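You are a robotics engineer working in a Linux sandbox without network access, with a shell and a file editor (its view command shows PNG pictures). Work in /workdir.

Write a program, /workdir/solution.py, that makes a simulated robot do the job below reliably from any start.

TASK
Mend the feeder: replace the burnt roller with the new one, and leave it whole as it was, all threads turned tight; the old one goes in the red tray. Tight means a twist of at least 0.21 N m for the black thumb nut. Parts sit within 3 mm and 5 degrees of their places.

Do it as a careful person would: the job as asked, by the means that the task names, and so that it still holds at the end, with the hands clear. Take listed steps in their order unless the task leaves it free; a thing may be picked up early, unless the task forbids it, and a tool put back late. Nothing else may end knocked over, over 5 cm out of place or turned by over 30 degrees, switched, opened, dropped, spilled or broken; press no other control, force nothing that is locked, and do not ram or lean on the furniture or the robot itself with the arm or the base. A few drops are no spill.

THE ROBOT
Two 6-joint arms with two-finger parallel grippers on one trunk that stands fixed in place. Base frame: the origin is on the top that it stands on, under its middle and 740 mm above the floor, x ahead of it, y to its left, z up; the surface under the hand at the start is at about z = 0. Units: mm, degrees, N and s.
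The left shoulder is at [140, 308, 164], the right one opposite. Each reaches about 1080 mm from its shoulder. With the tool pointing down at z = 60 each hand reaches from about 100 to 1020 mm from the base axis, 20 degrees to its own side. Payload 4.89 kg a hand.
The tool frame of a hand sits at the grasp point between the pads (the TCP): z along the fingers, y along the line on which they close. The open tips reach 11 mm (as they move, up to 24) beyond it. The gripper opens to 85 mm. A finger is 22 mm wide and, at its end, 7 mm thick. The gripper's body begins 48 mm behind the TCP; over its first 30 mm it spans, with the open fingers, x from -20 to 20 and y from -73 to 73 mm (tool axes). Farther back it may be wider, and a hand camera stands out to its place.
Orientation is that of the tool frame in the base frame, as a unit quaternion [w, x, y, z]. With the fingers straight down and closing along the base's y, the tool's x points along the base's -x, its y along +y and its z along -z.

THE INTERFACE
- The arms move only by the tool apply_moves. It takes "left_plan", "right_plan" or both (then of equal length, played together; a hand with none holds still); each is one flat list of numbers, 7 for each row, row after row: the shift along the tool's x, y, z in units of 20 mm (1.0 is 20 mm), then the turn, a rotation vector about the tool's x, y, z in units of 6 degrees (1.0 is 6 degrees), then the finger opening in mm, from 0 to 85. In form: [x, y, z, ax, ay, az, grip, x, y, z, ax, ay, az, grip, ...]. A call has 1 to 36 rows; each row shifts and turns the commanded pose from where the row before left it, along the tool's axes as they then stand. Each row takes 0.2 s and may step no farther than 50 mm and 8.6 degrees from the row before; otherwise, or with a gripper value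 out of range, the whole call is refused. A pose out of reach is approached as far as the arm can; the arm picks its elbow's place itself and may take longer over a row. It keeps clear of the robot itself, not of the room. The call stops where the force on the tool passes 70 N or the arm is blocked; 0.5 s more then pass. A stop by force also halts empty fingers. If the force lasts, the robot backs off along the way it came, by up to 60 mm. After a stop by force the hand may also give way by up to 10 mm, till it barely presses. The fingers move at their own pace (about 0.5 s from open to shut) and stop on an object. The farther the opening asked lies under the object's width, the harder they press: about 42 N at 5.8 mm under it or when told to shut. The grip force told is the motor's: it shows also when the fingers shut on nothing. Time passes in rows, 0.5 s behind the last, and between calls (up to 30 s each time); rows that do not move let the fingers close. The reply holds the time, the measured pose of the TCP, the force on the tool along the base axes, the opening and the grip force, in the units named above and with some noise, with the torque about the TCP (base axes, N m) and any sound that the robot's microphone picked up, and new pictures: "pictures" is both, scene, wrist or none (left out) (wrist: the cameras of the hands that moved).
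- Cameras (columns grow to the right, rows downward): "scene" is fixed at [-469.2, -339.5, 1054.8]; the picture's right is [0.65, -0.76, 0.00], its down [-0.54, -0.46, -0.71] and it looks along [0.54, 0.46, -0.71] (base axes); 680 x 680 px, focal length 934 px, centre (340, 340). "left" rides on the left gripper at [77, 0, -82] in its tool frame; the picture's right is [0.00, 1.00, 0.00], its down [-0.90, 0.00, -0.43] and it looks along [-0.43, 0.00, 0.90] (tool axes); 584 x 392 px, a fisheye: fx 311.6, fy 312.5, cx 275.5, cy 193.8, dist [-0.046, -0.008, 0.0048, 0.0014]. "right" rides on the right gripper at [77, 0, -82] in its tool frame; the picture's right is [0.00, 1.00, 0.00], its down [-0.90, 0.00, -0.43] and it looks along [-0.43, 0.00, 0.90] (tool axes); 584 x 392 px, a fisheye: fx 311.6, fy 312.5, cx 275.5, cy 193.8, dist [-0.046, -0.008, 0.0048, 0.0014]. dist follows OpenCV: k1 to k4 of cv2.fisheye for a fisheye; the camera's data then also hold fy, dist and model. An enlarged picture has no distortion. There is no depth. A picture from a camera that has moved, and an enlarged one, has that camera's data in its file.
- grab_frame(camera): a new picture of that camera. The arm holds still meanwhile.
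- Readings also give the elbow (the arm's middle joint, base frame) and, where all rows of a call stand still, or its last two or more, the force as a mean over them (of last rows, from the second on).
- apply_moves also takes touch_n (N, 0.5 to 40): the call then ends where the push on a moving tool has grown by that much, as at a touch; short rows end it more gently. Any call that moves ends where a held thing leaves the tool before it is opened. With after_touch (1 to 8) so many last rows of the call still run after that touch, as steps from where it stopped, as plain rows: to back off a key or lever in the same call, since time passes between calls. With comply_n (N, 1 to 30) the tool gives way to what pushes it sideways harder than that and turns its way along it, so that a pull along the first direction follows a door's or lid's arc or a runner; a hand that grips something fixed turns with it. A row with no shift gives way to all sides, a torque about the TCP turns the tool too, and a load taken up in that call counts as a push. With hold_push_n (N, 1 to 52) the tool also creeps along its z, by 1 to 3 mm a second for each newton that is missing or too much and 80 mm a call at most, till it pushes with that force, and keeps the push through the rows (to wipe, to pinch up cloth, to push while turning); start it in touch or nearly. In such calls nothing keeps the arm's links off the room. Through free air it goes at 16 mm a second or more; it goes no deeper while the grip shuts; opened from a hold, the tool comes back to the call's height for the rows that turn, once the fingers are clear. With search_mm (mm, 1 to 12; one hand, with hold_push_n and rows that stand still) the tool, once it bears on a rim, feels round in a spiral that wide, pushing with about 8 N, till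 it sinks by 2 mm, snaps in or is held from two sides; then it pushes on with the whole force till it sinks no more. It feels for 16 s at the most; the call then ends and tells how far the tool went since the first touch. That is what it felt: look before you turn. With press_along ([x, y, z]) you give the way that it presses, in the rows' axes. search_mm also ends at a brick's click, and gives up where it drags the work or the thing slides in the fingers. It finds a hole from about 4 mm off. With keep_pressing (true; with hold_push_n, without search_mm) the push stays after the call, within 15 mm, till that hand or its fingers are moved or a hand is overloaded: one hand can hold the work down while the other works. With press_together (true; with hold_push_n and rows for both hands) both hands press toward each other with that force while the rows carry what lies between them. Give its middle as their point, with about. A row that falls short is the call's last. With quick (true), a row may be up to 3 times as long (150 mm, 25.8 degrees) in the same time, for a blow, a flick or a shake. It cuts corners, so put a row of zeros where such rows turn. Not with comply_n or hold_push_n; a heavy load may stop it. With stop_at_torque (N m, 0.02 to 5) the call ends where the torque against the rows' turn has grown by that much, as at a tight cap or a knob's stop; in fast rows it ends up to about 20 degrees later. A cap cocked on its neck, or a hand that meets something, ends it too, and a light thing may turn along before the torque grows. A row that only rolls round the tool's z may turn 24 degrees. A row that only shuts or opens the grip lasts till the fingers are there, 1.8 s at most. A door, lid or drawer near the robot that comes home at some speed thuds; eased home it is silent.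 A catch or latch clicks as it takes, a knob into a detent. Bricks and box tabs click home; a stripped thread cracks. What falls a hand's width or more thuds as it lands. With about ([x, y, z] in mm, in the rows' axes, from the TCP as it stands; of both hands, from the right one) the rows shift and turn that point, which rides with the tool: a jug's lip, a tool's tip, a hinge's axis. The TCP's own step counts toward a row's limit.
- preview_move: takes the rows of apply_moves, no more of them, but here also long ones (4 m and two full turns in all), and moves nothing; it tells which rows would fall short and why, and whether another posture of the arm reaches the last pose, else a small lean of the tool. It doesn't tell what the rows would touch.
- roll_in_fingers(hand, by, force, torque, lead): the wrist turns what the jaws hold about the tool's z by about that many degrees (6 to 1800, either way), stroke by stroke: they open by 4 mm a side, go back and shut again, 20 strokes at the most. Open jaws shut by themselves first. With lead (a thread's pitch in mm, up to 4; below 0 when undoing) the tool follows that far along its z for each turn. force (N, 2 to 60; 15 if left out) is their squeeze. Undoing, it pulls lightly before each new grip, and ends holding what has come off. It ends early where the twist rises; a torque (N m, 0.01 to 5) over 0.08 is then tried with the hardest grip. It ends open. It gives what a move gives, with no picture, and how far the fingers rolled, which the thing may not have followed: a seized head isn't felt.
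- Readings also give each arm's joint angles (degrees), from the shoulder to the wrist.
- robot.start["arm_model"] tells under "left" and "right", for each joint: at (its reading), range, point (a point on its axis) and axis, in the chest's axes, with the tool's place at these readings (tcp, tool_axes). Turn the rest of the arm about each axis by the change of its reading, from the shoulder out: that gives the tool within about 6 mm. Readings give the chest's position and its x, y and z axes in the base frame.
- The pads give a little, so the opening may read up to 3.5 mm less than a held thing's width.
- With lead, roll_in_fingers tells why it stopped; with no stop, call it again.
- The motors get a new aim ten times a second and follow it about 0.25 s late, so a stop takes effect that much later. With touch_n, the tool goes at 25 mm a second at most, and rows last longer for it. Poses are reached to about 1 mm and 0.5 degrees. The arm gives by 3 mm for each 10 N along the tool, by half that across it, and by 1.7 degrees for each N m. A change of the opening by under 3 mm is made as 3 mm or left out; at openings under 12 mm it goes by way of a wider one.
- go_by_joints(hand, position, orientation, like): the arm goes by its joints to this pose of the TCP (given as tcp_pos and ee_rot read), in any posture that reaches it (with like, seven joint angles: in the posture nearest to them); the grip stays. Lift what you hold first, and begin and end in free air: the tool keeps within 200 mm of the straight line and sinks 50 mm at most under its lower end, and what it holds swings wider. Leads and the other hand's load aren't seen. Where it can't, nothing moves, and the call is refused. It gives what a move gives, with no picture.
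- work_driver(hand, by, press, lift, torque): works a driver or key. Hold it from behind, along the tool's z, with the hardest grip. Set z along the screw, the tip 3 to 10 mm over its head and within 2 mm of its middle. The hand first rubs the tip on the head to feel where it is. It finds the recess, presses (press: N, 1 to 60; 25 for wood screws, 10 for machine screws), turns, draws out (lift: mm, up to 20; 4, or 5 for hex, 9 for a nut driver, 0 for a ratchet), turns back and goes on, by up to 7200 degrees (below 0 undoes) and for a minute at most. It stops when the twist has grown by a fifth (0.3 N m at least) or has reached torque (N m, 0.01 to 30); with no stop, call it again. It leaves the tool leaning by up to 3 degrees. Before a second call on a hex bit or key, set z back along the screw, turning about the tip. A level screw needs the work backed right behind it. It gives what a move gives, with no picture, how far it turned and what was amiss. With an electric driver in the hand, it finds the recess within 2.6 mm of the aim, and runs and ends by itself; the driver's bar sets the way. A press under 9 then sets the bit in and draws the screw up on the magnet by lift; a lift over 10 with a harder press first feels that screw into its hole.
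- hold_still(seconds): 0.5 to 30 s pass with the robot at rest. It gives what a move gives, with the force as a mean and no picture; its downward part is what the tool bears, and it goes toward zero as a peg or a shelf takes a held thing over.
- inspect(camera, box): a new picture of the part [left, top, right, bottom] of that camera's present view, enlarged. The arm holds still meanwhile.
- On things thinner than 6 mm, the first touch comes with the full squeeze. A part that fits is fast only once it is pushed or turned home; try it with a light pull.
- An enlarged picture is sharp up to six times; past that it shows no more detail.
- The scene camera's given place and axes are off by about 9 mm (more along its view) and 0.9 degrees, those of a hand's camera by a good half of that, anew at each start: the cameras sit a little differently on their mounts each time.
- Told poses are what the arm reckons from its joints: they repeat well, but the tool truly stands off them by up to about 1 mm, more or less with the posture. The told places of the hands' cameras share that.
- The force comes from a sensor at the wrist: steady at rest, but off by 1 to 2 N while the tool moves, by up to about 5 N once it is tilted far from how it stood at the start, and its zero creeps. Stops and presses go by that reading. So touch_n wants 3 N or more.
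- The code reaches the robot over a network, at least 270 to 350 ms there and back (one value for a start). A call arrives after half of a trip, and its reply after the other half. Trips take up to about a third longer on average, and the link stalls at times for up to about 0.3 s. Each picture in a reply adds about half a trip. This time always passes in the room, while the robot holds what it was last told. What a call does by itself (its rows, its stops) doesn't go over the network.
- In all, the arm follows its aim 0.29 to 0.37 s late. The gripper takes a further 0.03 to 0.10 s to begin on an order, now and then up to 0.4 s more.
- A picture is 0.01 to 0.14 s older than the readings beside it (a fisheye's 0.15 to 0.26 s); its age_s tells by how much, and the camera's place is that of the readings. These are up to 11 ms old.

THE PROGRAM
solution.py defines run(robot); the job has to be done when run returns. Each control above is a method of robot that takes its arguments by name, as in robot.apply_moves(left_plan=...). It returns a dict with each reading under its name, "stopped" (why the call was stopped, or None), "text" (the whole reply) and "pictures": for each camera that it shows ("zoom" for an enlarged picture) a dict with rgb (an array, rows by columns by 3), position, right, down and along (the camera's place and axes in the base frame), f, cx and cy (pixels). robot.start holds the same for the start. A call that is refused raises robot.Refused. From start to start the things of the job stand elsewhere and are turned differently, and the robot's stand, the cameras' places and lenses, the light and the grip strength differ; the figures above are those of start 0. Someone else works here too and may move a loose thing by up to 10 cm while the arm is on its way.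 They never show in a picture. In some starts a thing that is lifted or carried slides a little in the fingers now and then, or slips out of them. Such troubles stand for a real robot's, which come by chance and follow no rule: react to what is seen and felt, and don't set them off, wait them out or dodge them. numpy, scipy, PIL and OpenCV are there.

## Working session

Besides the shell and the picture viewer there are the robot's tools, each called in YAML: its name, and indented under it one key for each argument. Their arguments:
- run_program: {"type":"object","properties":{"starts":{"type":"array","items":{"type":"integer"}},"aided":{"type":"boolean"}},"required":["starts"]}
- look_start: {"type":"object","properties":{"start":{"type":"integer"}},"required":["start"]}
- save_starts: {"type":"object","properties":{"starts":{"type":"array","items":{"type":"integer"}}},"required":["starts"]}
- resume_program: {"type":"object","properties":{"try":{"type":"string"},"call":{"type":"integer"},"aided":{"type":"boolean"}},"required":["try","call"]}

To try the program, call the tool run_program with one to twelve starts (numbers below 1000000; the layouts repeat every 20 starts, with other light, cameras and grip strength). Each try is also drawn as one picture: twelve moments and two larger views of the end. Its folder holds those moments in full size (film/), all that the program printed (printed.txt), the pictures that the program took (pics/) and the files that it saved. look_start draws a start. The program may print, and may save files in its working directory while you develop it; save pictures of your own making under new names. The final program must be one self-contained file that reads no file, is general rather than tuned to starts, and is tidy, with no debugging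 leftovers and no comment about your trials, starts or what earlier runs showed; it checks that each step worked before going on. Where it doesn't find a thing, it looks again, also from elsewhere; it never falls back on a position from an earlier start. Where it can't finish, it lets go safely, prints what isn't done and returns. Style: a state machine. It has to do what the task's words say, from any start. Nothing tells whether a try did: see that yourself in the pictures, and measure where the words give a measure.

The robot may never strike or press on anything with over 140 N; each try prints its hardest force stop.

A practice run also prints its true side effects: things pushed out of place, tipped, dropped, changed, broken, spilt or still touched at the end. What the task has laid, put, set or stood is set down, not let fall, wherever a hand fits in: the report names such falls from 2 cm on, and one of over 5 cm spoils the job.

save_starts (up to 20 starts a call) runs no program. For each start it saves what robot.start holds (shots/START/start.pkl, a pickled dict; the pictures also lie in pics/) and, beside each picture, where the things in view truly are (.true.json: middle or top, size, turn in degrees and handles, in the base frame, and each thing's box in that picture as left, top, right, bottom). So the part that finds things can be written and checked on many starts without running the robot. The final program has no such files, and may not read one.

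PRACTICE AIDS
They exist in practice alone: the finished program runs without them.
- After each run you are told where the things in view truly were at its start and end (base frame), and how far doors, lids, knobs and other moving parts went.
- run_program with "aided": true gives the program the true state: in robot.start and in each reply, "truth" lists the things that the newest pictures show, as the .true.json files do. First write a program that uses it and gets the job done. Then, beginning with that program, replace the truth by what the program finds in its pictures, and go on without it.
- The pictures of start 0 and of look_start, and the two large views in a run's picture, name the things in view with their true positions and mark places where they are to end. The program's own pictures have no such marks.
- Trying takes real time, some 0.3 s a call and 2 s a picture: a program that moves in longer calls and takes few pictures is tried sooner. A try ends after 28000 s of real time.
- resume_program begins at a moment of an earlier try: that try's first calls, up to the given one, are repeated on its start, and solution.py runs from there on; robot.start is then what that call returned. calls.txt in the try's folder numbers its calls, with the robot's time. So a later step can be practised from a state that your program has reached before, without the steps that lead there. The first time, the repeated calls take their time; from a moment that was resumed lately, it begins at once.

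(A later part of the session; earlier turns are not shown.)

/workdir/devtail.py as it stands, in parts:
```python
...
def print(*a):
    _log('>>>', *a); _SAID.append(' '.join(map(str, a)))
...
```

run_program:
  starts: [1201,1202,1203,1205,1208,1209,1211,1212,1217,1218,1219,1200]

```text
start 1201: the program ran to its end; ended at 936 s after 379 calls; force stops 0; side effects: none; picture: runs/040_start1201/film.png
truly, at the start (base frame, mm): metal drive roller middle [210.0, -182.0, 42.0], turned -45.0 degrees; new roller middle [10.0, -137.0, 24.0], turned 177.0 degrees; brass collar middle [210.0, -182.0, 72.0], turned -45.0 degrees; brass collar middle [242.0, -214.0, 72.0], turned -45.0 degrees; bridge bar middle [226.0, -198.0, 83.0], turned -45.0 degrees; orange guard middle [226.0, -198.0, 100.0], turned -45.0 degrees; blue shaft cap middle [242.0, -214.0, 95.0], turned -45.0 degrees; black thumb nut middle [161.0, -133.0, 100.0], turned -45.0 degrees; black thumb nut middle [291.0, -263.0, 100.0], turned -45.0 degrees; burnt roller middle [242.0, -214.0, 42.0], turned -45.0 degrees; scrap top [414.0, -327.0, 4.0], turned -52.0 degrees; leaflet middle [353.0, 61.0, 133.0], turned -32.0 degrees; red tray middle [414.0, -327.0, 18.0], turned -52.0 degrees
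truly, at the end (base frame, mm): metal drive roller middle [210.0, -182.0, 42.0], turned -45.0 degrees; new roller middle [243.0, -214.0, 42.0], turned 169.0 degrees; brass collar middle [210.0, -182.0, 72.0], turned -45.0 degrees; brass collar middle [242.0, -214.0, 72.0], turned -45.0 degrees; bridge bar middle [227.0, -198.0, 83.0], turned -45.0 degrees; orange guard middle [227.0, -198.0, 100.0], turned -45.0 degrees; blue shaft cap middle [242.0, -214.0, 95.0], turned -25.0 degrees; black thumb nut middle [161.0, -133.0, 100.0], turned -113.0 degrees; black thumb nut middle [291.0, -263.0, 100.0], turned 31.0 degrees; burnt roller middle [416.0, -327.0, 28.0], turned -113.0 degrees; scrap top [414.0, -327.0, 4.0], turned -52.0 degrees; red tray middle [414.0, -327.0, 18.0], turned -52.0 degrees; leaflet middle [353.0, 61.0, 133.0], turned -32.0 degrees
The thumb nut is on the table.
The thumb nut is on the table.
The guard is on the table.
The cap is on the table.
The cap is on the table.
The bridge bar is on the table.
The collar is on the table.
The burnt roller is in the red tray.
The new roller is on the feeder.
The collar is on the feeder.
The bridge bar is on the feeder.
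The cap is on the feeder.
The cap is on the feeder.
The guard is on the feeder.
Tightened a thumb nut to 0.34 N m.
The thumb nut is on the feeder.
Tightened a thumb nut to 0.32 N m.
The thumb nut is on the feeder.
The feeder is mended.

start 1202: the program ran to its end; ended at 1068 s after 455 calls; force stops 0; side effects: none; picture: runs/040_start1202/film.png
truly, at the start (base frame, mm): metal drive roller middle [281.0, -253.0, 42.0], turned -45.0 degrees; new roller middle [317.0, -120.0, 24.0], turned -168.0 degrees; brass collar middle [281.0, -253.0, 72.0], turned -45.0 degrees; brass collar middle [313.0, -285.0, 72.0], turned -45.0 degrees; bridge bar middle [297.0, -269.0, 83.0], turned -45.0 degrees; orange guard middle [297.0, -269.0, 100.0], turned -45.0 degrees; blue shaft cap middle [281.0, -253.0, 95.0], turned -45.0 degrees; blue shaft cap middle [313.0, -285.0, 95.0], turned -45.0 degrees; black thumb nut middle [232.0, -204.0, 100.0], turned -45.0 degrees; black thumb nut middle [362.0, -334.0, 100.0], turned -45.0 degrees; burnt roller middle [313.0, -285.0, 42.0], turned -45.0 degrees; scrap top [268.0, -439.0, 4.0], turned -140.0 degrees; leaflet middle [473.0, -13.0, 133.0], turned -36.0 degrees; red tray middle [268.0, -439.0, 18.0], turned -140.0 degrees
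truly, at the end (base frame, mm): metal drive roller middle [281.0, -253.0, 42.0], turned -45.0 degrees; new roller middle [313.0, -285.0, 42.0], turned -145.0 degrees; bridge bar middle [296.0, -269.0, 83.0], turned -45.0 degrees; orange guard middle [297.0, -269.0, 100.0], turned -45.0 degrees; black thumb nut middle [232.0, -204.0, 100.0], turned -144.0 degrees; black thumb nut middle [362.0, -334.0, 100.0], turned -168.0 degrees; burnt roller middle [293.0, -417.0, 28.0], turned -125.0 degrees; scrap top [268.0, -439.0, 4.0], turned -140.0 degrees; red tray middle [268.0, -439.0, 18.0], turned -140.0 degrees
The thumb nut is on the table.
The thumb nut is on the table.
The guard is on the table.
The cap is on the table.
The cap is on the table.
The bridge bar is on the table.
The collar is on the table.
The burnt roller is in the red tray.
The new roller is on the feeder.
The collar is on the feeder.
Setback in PICK: the bridge bar slipped out of the fingers.
Found the bridge bar on the table.
Setback in PICK: the bridge bar is no longer between the fingers.
Setback in PICK: the bridge bar is not where it was seen.
Found the bridge bar on the table.
The bridge bar is on the feeder.
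The cap is on the feeder.
The cap is on the feeder.
The guard is on the feeder.
Tightened a thumb nut to 0.31 N m.
The thumb nut is on the feeder.
Tightened a thumb nut to 0.36 N m.
The thumb nut is on the feeder.
The feeder is mended.

start 1203: the program ran to its end; ended at 1035 s after 428 calls; force stops 0; side effects: none; picture: runs/040_start1203/film.png
truly, at the start (base frame, mm): metal drive roller middle [270.0, 172.0, 42.0], turned -90.0 degrees; new roller middle [355.0, 300.0, 24.0], turned -126.0 degrees; bridge bar middle [270.0, 150.0, 83.0], turned -90.0 degrees; orange guard middle [270.0, 150.0, 100.0], turned -90.0 degrees; black thumb nut middle [270.0, 242.0, 100.0], turned -90.0 degrees; black thumb nut middle [270.0, 58.0, 100.0], turned -90.0 degrees; burnt roller middle [270.0, 128.0, 42.0], turned -90.0 degrees; scrap top [159.0, -99.0, 4.0], turned -114.0 degrees; leaflet middle [583.0, 233.0, 133.0], turned -75.0 degrees; red tray middle [159.0, -99.0, 18.0], turned -114.0 degrees
truly, at the end (base frame, mm): metal drive roller middle [270.0, 172.0, 42.0], turned -90.0 degrees; new roller middle [270.0, 128.0, 42.0], turned -121.0 degrees; bridge bar middle [270.0, 150.0, 83.0], turned -90.0 degrees; orange guard middle [270.0, 150.0, 100.0], turned -90.0 degrees; blue shaft cap middle [270.0, 172.0, 95.0], turned 178.0 degrees; black thumb nut middle [270.0, 242.0, 100.0], turned -127.0 degrees; black thumb nut middle [270.0, 58.0, 100.0], turned -156.0 degrees; burnt roller middle [161.0, -100.0, 28.0], turned 172.0 degrees; scrap top [159.0, -99.0, 4.0], turned -114.0 degrees; red tray middle [159.0, -99.0, 18.0], turned -114.0 degrees
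The thumb nut is on the table.
The thumb nut is on the table.
The guard is on the table.
The cap is on the table.
The cap is on the table.
The bridge bar is on the table.
The collar is on the table.
The burnt roller is in the red tray.
The new roller is on the feeder.
The collar is on the feeder.
The bridge bar is on the feeder.
The cap is on the feeder.
Setback in PICK: the cap is no longer between the fingers.
Setback in PICK: the cap is not where it was seen.
Found the cap on the table.
The cap is on the feeder.
The guard is on the feeder.
Tightened a thumb nut to 0.41 N m.
The thumb nut is on the feeder.
Tightened a thumb nut to 0.38 N m.
The thumb nut is on the feeder.
The feeder is mended.

start 1205: the program ran to its end; ended at 1015 s after 409 calls; force stops 0; side effects: none; picture: runs/040_start1205/film.png
truly, at the start (base frame, mm): metal drive roller middle [270.0, -227.0, 42.0], turned -90.0 degrees; new roller middle [111.0, -231.0, 24.0], turned -135.0 degrees; bridge bar middle [270.0, -250.0, 83.0], turned -90.0 degrees; orange guard middle [270.0, -250.0, 100.0], turned -90.0 degrees; black thumb nut middle [270.0, -158.0, 100.0], turned -90.0 degrees; black thumb nut middle [270.0, -342.0, 100.0], turned -90.0 degrees; burnt roller middle [270.0, -272.0, 42.0], turned -90.0 degrees; scrap top [315.0, -520.0, 4.0], turned -63.0 degrees; leaflet middle [551.0, -289.0, 133.0], turned -102.0 degrees; red tray middle [315.0, -520.0, 18.0], turned -63.0 degrees
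truly, at the end (base frame, mm): metal drive roller middle [270.0, -227.0, 42.0], turned -90.0 degrees; new roller middle [270.0, -272.0, 42.0], turned 73.0 degrees; bridge bar middle [271.0, -250.0, 83.0], turned -90.0 degrees; orange guard middle [270.0, -251.0, 100.0], turned -90.0 degrees; black thumb nut middle [270.0, -158.0, 100.0], turned 50.0 degrees; black thumb nut middle [270.0, -342.0, 100.0], turned -171.0 degrees; burnt roller middle [313.0, -521.0, 28.0], turned -138.0 degrees; scrap top [315.0, -520.0, 4.0], turned -63.0 degrees; red tray middle [315.0, -520.0, 18.0], turned -63.0 degrees; leaflet middle [551.0, -289.0, 133.0], turned -102.0 degrees
The thumb nut is on the table.
The thumb nut is on the table.
The guard is on the table.
The cap is on the table.
The cap is on the table.
The bridge bar is on the table.
The collar is on the table.
The burnt roller is in the red tray.
The new roller is on the feeder.
The collar is on the feeder.
The bridge bar is on the feeder.
The cap is on the feeder.
The cap is on the feeder.
The guard is on the feeder.
Tightened a thumb nut to 0.31 N m.
The thumb nut is on the feeder.
Tightened a thumb nut to 0.33 N m.
The thumb nut is on the feeder.
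The feeder is mended.

start 1208: the program ran to its end; ended at 1020 s after 388 calls; force stops 0; side effects: none; picture: runs/040_start1208/film.png
truly, at the start (base frame, mm): metal drive roller middle [281.0, -253.0, 42.0], turned -45.0 degrees; new roller middle [143.0, -162.0, 24.0], turned 127.0 degrees; brass collar middle [281.0, -253.0, 72.0], turned -45.0 degrees; brass collar middle [313.0, -285.0, 72.0], turned -45.0 degrees; bridge bar middle [297.0, -269.0, 83.0], turned -45.0 degrees; orange guard middle [297.0, -269.0, 100.0], turned -45.0 degrees; blue shaft cap middle [281.0, -253.0, 95.0], turned -45.0 degrees; blue shaft cap middle [313.0, -285.0, 95.0], turned -45.0 degrees; black thumb nut middle [232.0, -204.0, 100.0], turned -45.0 degrees; black thumb nut middle [362.0, -334.0, 100.0], turned -45.0 degrees; burnt roller middle [313.0, -285.0, 42.0], turned -45.0 degrees; scrap top [295.0, -463.0, 4.0], turned -45.0 degrees; leaflet middle [564.0, -159.0, 133.0], turned -50.0 degrees; red tray middle [295.0, -463.0, 18.0], turned -45.0 degrees
truly, at the end (base frame, mm): metal drive roller middle [281.0, -253.0, 42.0], turned -45.0 degrees; new roller middle [312.0, -285.0, 42.0], turned 60.0 degrees; brass collar middle [281.0, -253.0, 72.0], turned -45.0 degrees; brass collar middle [313.0, -285.0, 72.0], turned -67.0 degrees; bridge bar middle [297.0, -268.0, 83.0], turned -45.0 degrees; orange guard middle [298.0, -269.0, 100.0], turned -45.0 degrees; blue shaft cap middle [281.0, -253.0, 95.0], turned -45.0 degrees; black thumb nut middle [232.0, -204.0, 100.0], turned -135.0 degrees; black thumb nut middle [362.0, -334.0, 100.0], turned -167.0 degrees; burnt roller middle [299.0, -462.0, 28.0], turned -105.0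 degrees; scrap top [295.0, -463.0, 4.0], turned -45.0 degrees; red tray middle [295.0, -463.0, 18.0], turned -45.0 degrees; leaflet middle [564.0, -159.0, 133.0], turned -50.0 degrees
The thumb nut is on the table.
The thumb nut is on the table.
The guard is on the table.
The cap is on the table.
The cap is on the table.
The bridge bar is on the table.
The collar is on the table.
The burnt roller is in the red tray.
The new roller is on the feeder.
The collar is on the feeder.
The bridge bar is on the feeder.
The cap is on the feeder.
The cap is on the feeder.
The guard is on the feeder.
Tightened a thumb nut to 0.34 N m.
The thumb nut is on the feeder.
Tightened a thumb nut to 0.32 N m.
The thumb nut is on the feeder.
The feeder is mended.

start 1209: the program ran to its end; ended at 996 s after 403 calls; force stops 0; side effects: none; picture: runs/040_start1209/film.png
truly, at the start (base frame, mm): metal drive roller middle [210.0, -182.0, 42.0], turned -45.0 degrees; new roller middle [-1.0, -263.0, 24.0], turned 3.0 degrees; bridge bar middle [226.0, -198.0, 83.0], turned -45.0 degrees; orange guard middle [226.0, -198.0, 100.0], turned -45.0 degrees; black thumb nut middle [161.0, -133.0, 100.0], turned -45.0 degrees; black thumb nut middle [291.0, -263.0, 100.0], turned -45.0 degrees; burnt roller middle [242.0, -214.0, 42.0], turned -45.0 degrees; scrap top [318.0, -412.0, 4.0], turned -32.0 degrees; leaflet middle [441.0, 2.0, 133.0], turned -42.0 degrees; red tray middle [318.0, -412.0, 18.0], turned -32.0 degrees
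truly, at the end (base frame, mm): metal drive roller middle [210.0, -182.0, 42.0], turned -45.0 degrees; new roller middle [242.0, -214.0, 42.0], turned -157.0 degrees; bridge bar middle [226.0, -198.0, 83.0], turned -45.0 degrees; orange guard middle [227.0, -198.0, 100.0], turned -45.0 degrees; black thumb nut middle [161.0, -133.0, 100.0], turned -115.0 degrees; black thumb nut middle [291.0, -263.0, 100.0], turned -153.0 degrees; burnt roller middle [319.0, -414.0, 28.0], turned -107.0 degrees; scrap top [318.0, -412.0, 4.0], turned -32.0 degrees; red tray middle [318.0, -412.0, 18.0], turned -32.0 degrees
The thumb nut is on the table.
The thumb nut is on the table.
The guard is on the table.
The cap is on the table.
The cap is on the table.
The bridge bar is on the table.
The collar is on the table.
The burnt roller is in the red tray.
The new roller is on the feeder.
The collar is on the feeder.
The bridge bar is on the feeder.
The cap is on the feeder.
The cap is on the feeder.
The guard is on the feeder.
Tightened a thumb nut to 0.33 N m.
The thumb nut is on the feeder.
Tightened a thumb nut to 0.32 N m.
The thumb nut is on the feeder.
The feeder is mended.

start 1211: the program ran to its end; ended at 1179 s after 501 calls; force stops 0; side effects: none; picture: runs/040_start1211/film.png
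truly, at the start (base frame, mm): metal drive roller middle [270.0, -127.0, 42.0], turned -90.0 degrees; new roller middle [379.0, -150.0, 24.0], turned 36.0 degrees; brass collar middle [270.0, -127.0, 72.0], turned -90.0 degrees; brass collar middle [270.0, -172.0, 72.0], turned -90.0 degrees; bridge bar middle [270.0, -150.0, 83.0], turned -90.0 degrees; orange guard middle [270.0, -150.0, 100.0], turned -90.0 degrees; blue shaft cap middle [270.0, -127.0, 95.0], turned -90.0 degrees; blue shaft cap middle [270.0, -172.0, 95.0], turned -90.0 degrees; black thumb nut middle [270.0, -58.0, 100.0], turned -90.0 degrees; black thumb nut middle [270.0, -242.0, 100.0], turned -90.0 degrees; burnt roller middle [270.0, -172.0, 42.0], turned -90.0 degrees; scrap top [239.0, -387.0, 4.0], turned -62.0 degrees; leaflet middle [606.0, -270.0, 133.0], turned -94.0 degrees; red tray middle [239.0, -387.0, 18.0], turned -62.0 degrees
truly, at the end (base frame, mm): metal drive roller middle [270.0, -127.0, 42.0], turned -90.0 degrees; new roller middle [270.0, -172.0, 42.0], turned -137.0 degrees; brass collar middle [270.0, -127.0, 72.0], turned -90.0 degrees; brass collar middle [270.0, -172.0, 72.0], turned -82.0 degrees; bridge bar middle [270.0, -149.0, 83.0], turned -90.0 degrees; orange guard middle [271.0, -150.0, 100.0], turned -90.0 degrees; blue shaft cap middle [270.0, -127.0, 95.0], turned -108.0 degrees; blue shaft cap middle [270.0, -172.0, 95.0], turned -90.0 degrees; black thumb nut middle [270.0, -58.0, 100.0], turned -70.0 degrees; black thumb nut middle [270.0, -242.0, 100.0], turned -13.0 degrees; burnt roller middle [239.0, -387.0, 28.0], turned -4.0 degrees; scrap top [239.0, -387.0, 4.0], turned -62.0 degrees; red tray middle [239.0, -387.0, 18.0], turned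 -62.0 degrees; leaflet middle [606.0, -270.0, 133.0], turned -94.0 degrees
The thumb nut is on the table.
The thumb nut is on the table.
The guard is on the table.
The cap is on the table.
The cap is on the table.
The bridge bar is on the table.
The collar is on the table.
The burnt roller needs another grip to go into the tray.
The burnt roller is in the red tray.
Setback in PICK: the new roller is no longer between the fingers.
Setback in PICK: the new roller is not where it was seen.
Found the new roller on the table.
Setback in PICK: the new roller slipped out of the fingers.
Found the new roller lying awkwardly.
Setback in RESCUE: the new roller slipped out of the fingers.
Found the new roller lying awkwardly.
The new roller is on the feeder.
The collar is on the feeder.
The bridge bar is on the feeder.
The cap is on the feeder.
The cap is on the feeder.
The guard is on the feeder.
Tightened a thumb nut to 0.37 N m.
The thumb nut is on the feeder.
Tightened a thumb nut to 0.32 N m.
The thumb nut is on the feeder.
The feeder is mended.

start 1212: the program ran to its end; ended at 917 s after 383 calls; force stops 0; side effects: none; picture: runs/040_start1212/film.png
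truly, at the start (base frame, mm): metal drive roller middle [210.0, -182.0, 42.0], turned -45.0 degrees; new roller middle [48.0, -105.0, 24.0], turned 153.0 degrees; bridge bar middle [226.0, -198.0, 83.0], turned -45.0 degrees; orange guard middle [226.0, -198.0, 100.0], turned -45.0 degrees; black thumb nut middle [161.0, -133.0, 100.0], turned -45.0 degrees; black thumb nut middle [291.0, -263.0, 100.0], turned -45.0 degrees; burnt roller middle [242.0, -214.0, 42.0], turned -45.0 degrees; scrap top [339.0, -447.0, 4.0], turned -18.0 degrees; leaflet middle [513.0, -45.0, 133.0], turned -54.0 degrees; red tray middle [339.0, -447.0, 18.0], turned -18.0 degrees
truly, at the end (base frame, mm): metal drive roller middle [210.0, -182.0, 42.0], turned -45.0 degrees; new roller middle [242.0, -214.0, 42.0], turned -169.0 degrees; bridge bar middle [226.0, -198.0, 83.0], turned -45.0 degrees; orange guard middle [227.0, -198.0, 100.0], turned -45.0 degrees; black thumb nut middle [161.0, -133.0, 100.0], turned -72.0 degrees; black thumb nut middle [291.0, -263.0, 100.0], turned -109.0 degrees; burnt roller middle [338.0, -451.0, 28.0], turned -94.0 degrees; scrap top [339.0, -447.0, 4.0], turned -18.0 degrees; red tray middle [339.0, -447.0, 18.0], turned -18.0 degrees
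The thumb nut is on the table.
The thumb nut is on the table.
The guard is on the table.
The cap is on the table.
The cap is on the table.
The bridge bar is on the table.
The collar is on the table.
The burnt roller is in the red tray.
The new roller is on the feeder.
The collar is on the feeder.
The bridge bar is on the feeder.
The cap is on the feeder.
The cap is on the feeder.
The guard is on the feeder.
Tightened a thumb nut to 0.38 N m.
The thumb nut is on the feeder.
Tightened a thumb nut to 0.40 N m.
The thumb nut is on the feeder.
The feeder is mended.

start 1217: the program ran to its end; ended at 1024 s after 401 calls; force stops 0; side effects: none; picture: runs/040_start1217/film.png
truly, at the start (base frame, mm): metal drive roller middle [270.0, -227.0, 42.0], turned -90.0 degrees; new roller middle [246.0, 92.0, 24.0], turned -91.0 degrees; brass collar middle [270.0, -227.0, 72.0], turned -90.0 degrees; brass collar middle [270.0, -272.0, 72.0], turned -90.0 degrees; bridge bar middle [270.0, -250.0, 83.0], turned -90.0 degrees; orange guard middle [270.0, -250.0, 100.0], turned -90.0 degrees; blue shaft cap middle [270.0, -227.0, 95.0], turned -90.0 degrees; blue shaft cap middle [270.0, -272.0, 95.0], turned -90.0 degrees; black thumb nut middle [270.0, -158.0, 100.0], turned -90.0 degrees; black thumb nut middle [270.0, -342.0, 100.0], turned -90.0 degrees; burnt roller middle [270.0, -272.0, 42.0], turned -90.0 degrees; scrap top [270.0, -502.0, 4.0], turned -118.0 degrees; leaflet middle [536.0, -260.0, 133.0], turned -103.0 degrees; red tray middle [270.0, -502.0, 18.0], turned -118.0 degrees
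truly, at the end (base frame, mm): metal drive roller middle [270.0, -227.0, 42.0], turned -90.0 degrees; new roller middle [270.0, -273.0, 42.0], turned -121.0 degrees; bridge bar middle [270.0, -250.0, 83.0], turned -90.0 degrees; orange guard middle [270.0, -250.0, 100.0], turned -90.0 degrees; black thumb nut middle [270.0, -158.0, 100.0], turned 93.0 degrees; black thumb nut middle [270.0, -342.0, 100.0], turned 137.0 degrees; burnt roller middle [272.0, -523.0, 28.0], turned -178.0 degrees; scrap top [270.0, -502.0, 4.0], turned -118.0 degrees; red tray middle [270.0, -502.0, 18.0], turned -118.0 degrees; leaflet middle [536.0, -260.0, 133.0], turned -103.0 degrees
The thumb nut is on the table.
The thumb nut is on the table.
The guard is on the table.
The cap is on the table.
The cap is on the table.
The bridge bar is on the table.
The collar is on the table.
The burnt roller is in the red tray.
The new roller is on the feeder.
The collar is on the feeder.
The bridge bar is on the feeder.
The cap is on the feeder.
The cap is on the feeder.
The guard is on the feeder.
Tightened a thumb nut to 0.43 N m.
The thumb nut is on the feeder.
Tightened a thumb nut to 0.36 N m.
The thumb nut is on the feeder.
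The feeder is mended.

start 1218: the program ran to its end; ended at 1083 s after 443 calls; force stops 0; side effects: none; picture: runs/040_start1218/film.png
truly, at the start (base frame, mm): metal drive roller middle [140.0, -111.0, 42.0], turned -45.0 degrees; new roller middle [-28.0, -256.0, 24.0], turned 146.0 degrees; brass collar middle [140.0, -111.0, 72.0], turned -45.0 degrees; brass collar middle [171.0, -143.0, 72.0], turned -45.0 degrees; bridge bar middle [156.0, -127.0, 83.0], turned -45.0 degrees; orange guard middle [156.0, -127.0, 100.0], turned -45.0 degrees; blue shaft cap middle [140.0, -111.0, 95.0], turned -45.0 degrees; blue shaft cap middle [171.0, -143.0, 95.0], turned -45.0 degrees; black thumb nut middle [91.0, -62.0, 100.0], turned -45.0 degrees; black thumb nut middle [221.0, -192.0, 100.0], turned -45.0 degrees; burnt roller middle [171.0, -143.0, 42.0], turned -45.0 degrees; scrap top [237.0, -326.0, 4.0], turned -66.0 degrees; leaflet middle [408.0, 26.0, 133.0], turned -35.0 degrees; red tray middle [237.0, -326.0, 18.0], turned -66.0 degrees
truly, at the end (base frame, mm): metal drive roller middle [140.0, -111.0, 42.0], turned -45.0 degrees; new roller middle [172.0, -143.0, 42.0], turned -9.0 degrees; brass collar middle [140.0, -111.0, 72.0], turned -45.0 degrees; brass collar middle [172.0, -143.0, 72.0], turned -45.0 degrees; bridge bar middle [156.0, -127.0, 83.0], turned -45.0 degrees; orange guard middle [156.0, -127.0, 100.0], turned -45.0 degrees; blue shaft cap middle [140.0, -111.0, 95.0], turned -45.0 degrees; black thumb nut middle [91.0, -62.0, 100.0], turned -102.0 degrees; black thumb nut middle [221.0, -192.0, 100.0], turned -86.0 degrees; burnt roller middle [239.0, -325.0, 28.0], turned 69.0 degrees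; scrap top [237.0, -326.0, 4.0], turned -66.0 degrees; red tray middle [237.0, -326.0, 18.0], turned -66.0 degrees; leaflet middle [408.0, 26.0, 133.0], turned -35.0 degrees
The thumb nut is on the table.
The thumb nut is on the table.
The guard is on the table.
The cap is on the table.
The cap is on the table.
The bridge bar is on the table.
The collar is on the table.
The burnt roller needs another grip to go into the tray.
The burnt roller is in the red tray.
The new roller is on the feeder.
The collar is on the feeder.
The bridge bar is on the feeder.
The cap is on the feeder.
The cap is on the feeder.
The guard is on the feeder.
Tightened a thumb nut to 0.32 N m.
The thumb nut is on the feeder.
Tightened a thumb nut to 0.36 N m.
The thumb nut is on the feeder.
The feeder is mended.

start 1219: the program ran to its end; ended at 939 s after 394 calls; force stops 0; side effects: none; picture: runs/040_start1219/film.png
truly, at the start (base frame, mm): metal drive roller middle [270.0, -28.0, 42.0], turned -90.0 degrees; new roller middle [166.0, 28.0, 24.0], turned 139.0 degrees; brass collar middle [270.0, -28.0, 72.0], turned -90.0 degrees; brass collar middle [270.0, -72.0, 72.0], turned -90.0 degrees; bridge bar middle [270.0, -50.0, 83.0], turned -90.0 degrees; orange guard middle [270.0, -50.0, 100.0], turned -90.0 degrees; blue shaft cap middle [270.0, -27.0, 95.0], turned -90.0 degrees; blue shaft cap middle [270.0, -72.0, 95.0], turned -90.0 degrees; black thumb nut middle [270.0, 42.0, 100.0], turned -90.0 degrees; black thumb nut middle [270.0, -142.0, 100.0], turned -90.0 degrees; burnt roller middle [270.0, -72.0, 42.0], turned -90.0 degrees; scrap top [152.0, -223.0, 4.0], turned -120.0 degrees; leaflet middle [602.0, -46.0, 133.0], turned -109.0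 degrees
truly, at the end (base frame, mm): metal drive roller middle [270.0, -28.0, 42.0], turned -90.0 degrees; new roller middle [270.0, -72.0, 42.0], turned 74.0 degrees; bridge bar middle [270.0, -50.0, 83.0], turned -90.0 degrees; orange guard middle [270.0, -50.0, 100.0], turned -90.0 degrees; black thumb nut middle [270.0, 42.0, 100.0], turned 161.0 degrees; black thumb nut middle [270.0, -142.0, 100.0], turned -87.0 degrees; burnt roller middle [155.0, -203.0, 28.0], turned -60.0 degrees; scrap top [152.0, -223.0, 4.0], turned -120.0 degrees; red tray middle [152.0, -223.0, 18.0], turned -120.0 degrees
The thumb nut is on the table.
The thumb nut is on the table.
The guard is on the table.
The cap is on the table.
The cap is on the table.
The bridge bar is on the table.
The collar is on the table.
The burnt roller is in the red tray.
The new roller is on the feeder.
The collar is on the feeder.
The bridge bar is on the feeder.
The cap is on the feeder.
The cap is on the feeder.
The guard is on the feeder.
Tightened a thumb nut to 0.42 N m.
The thumb nut is on the feeder.
Tightened a thumb nut to 0.32 N m.
The thumb nut is on the feeder.
The feeder is mended.

start 1200: the program ran to its end; ended at 1040 s after 429 calls; force stops 0; side effects: none; picture: runs/040_start1200/film.png
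truly, at the start (base frame, mm): metal drive roller middle [270.0, 273.0, 42.0], turned -90.0 degrees; new roller middle [149.0, 281.0, 24.0], turned -16.0 degrees; brass collar middle [270.0, 273.0, 72.0], turned -90.0 degrees; brass collar middle [270.0, 228.0, 72.0], turned -90.0 degrees; bridge bar middle [270.0, 250.0, 83.0], turned -90.0 degrees; orange guard middle [270.0, 250.0, 100.0], turned -90.0 degrees; blue shaft cap middle [270.0, 273.0, 95.0], turned -90.0 degrees; blue shaft cap middle [270.0, 228.0, 95.0], turned -90.0 degrees; black thumb nut middle [270.0, 342.0, 100.0], turned -90.0 degrees; black thumb nut middle [270.0, 158.0, 100.0], turned -90.0 degrees; burnt roller middle [270.0, 228.0, 42.0], turned -90.0 degrees; scrap top [157.0, 23.0, 4.0], turned -60.0 degrees; leaflet middle [567.0, 368.0, 133.0], turned -107.0 degrees; red tray middle [157.0, 23.0, 18.0], turned -60.0 degrees
truly, at the end (base frame, mm): metal drive roller middle [270.0, 273.0, 42.0], turned -90.0 degrees; new roller middle [270.0, 228.0, 42.0], turned -24.0 degrees; brass collar middle [270.0, 273.0, 72.0], turned -90.0 degrees; brass collar middle [270.0, 227.0, 72.0], turned -90.0 degrees; bridge bar middle [270.0, 250.0, 83.0], turned -90.0 degrees; orange guard middle [270.0, 250.0, 100.0], turned -90.0 degrees; blue shaft cap middle [270.0, 273.0, 95.0], turned -90.0 degrees; blue shaft cap middle [270.0, 228.0, 95.0], turned -70.0 degrees; black thumb nut middle [270.0, 342.0, 100.0], turned 82.0 degrees; black thumb nut middle [270.0, 158.0, 100.0], turned -146.0 degrees; burnt roller middle [155.0, 23.0, 28.0], turned -135.0 degrees; scrap top [157.0, 23.0, 4.0], turned -60.0 degrees; red tray middle [157.0, 23.0, 18.0], turned -60.0 degrees
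The thumb nut is on the table.
The thumb nut is on the table.
The guard is on the table.
The cap is on the table.
The cap is on the table.
The bridge bar is on the table.
The collar is on the table.
The burnt roller is in the red tray.
The new roller is on the feeder.
The collar is on the feeder.
The bridge bar is on the feeder.
The cap is on the feeder.
The cap is on the feeder.
The guard is on the feeder.
The thumb nut has slid in the fingers; taking it anew.
Tightened a thumb nut to 0.40 N m.
The thumb nut is on the feeder.
Tightened a thumb nut to 0.39 N m.
The thumb nut is on the feeder.
The feeder is mended.
```

```bash
cd /workdir && python3 - <<'E'
from PIL import Image
import glob
fs=sorted(glob.glob('runs/040_start*/film.png'))
print(Image.open(fs[0]).size)
for k in range(2):
    ims=[]
    for f in fs[k*6:(k+1)*6]:
        im=Image.open(f).convert('RGB'); w,h=im.size
        ims.append(im.crop((0,h-400,w,h)))
    w,h=ims[0].size
    M=Image.new('RGB',(w*2,h*3))
    for i,im in enumerate(ims): M.paste(im,((i%2)*w,(i//2)*h))
    M.save(f'v/end40_{k}.png'); print(M.size,[f.split('/')[1] for f in fs[k*6:(k+1)*6]])
E
ls runs/040_start1211 runs/040_start1211/film; grep -n -i "open(\|pickle\|truth\|start [0-9]\|trial\|debug" solution.py | head
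```

```text
(1280, 1000)
(2560, 1200) ['040_start1200', '040_start1201', '040_start1202', '040_start1203', '040_start1205', '040_start1208']
(2560, 1200) ['040_start1209', '040_start1211', '040_start1212', '040_start1217', '040_start1218', '040_start1219']
runs/040_start1211:
calls.txt
film
film.png
pics
printed.txt
solution.py

runs/040_start1211/film:
00_0s.png
01_38s.png
02_83s.png
03_142s.png
04_200s.png
05_290s.png
06_400s.png
07_557s.png
08_765s.png
09_896s.png
10_1047s.png
11_1179s.png
473:    def misses(trial):
474:        lens.mount = nudged(first_mount, trial[6:])
475:        placed = nudged(pose, trial[:6])
```

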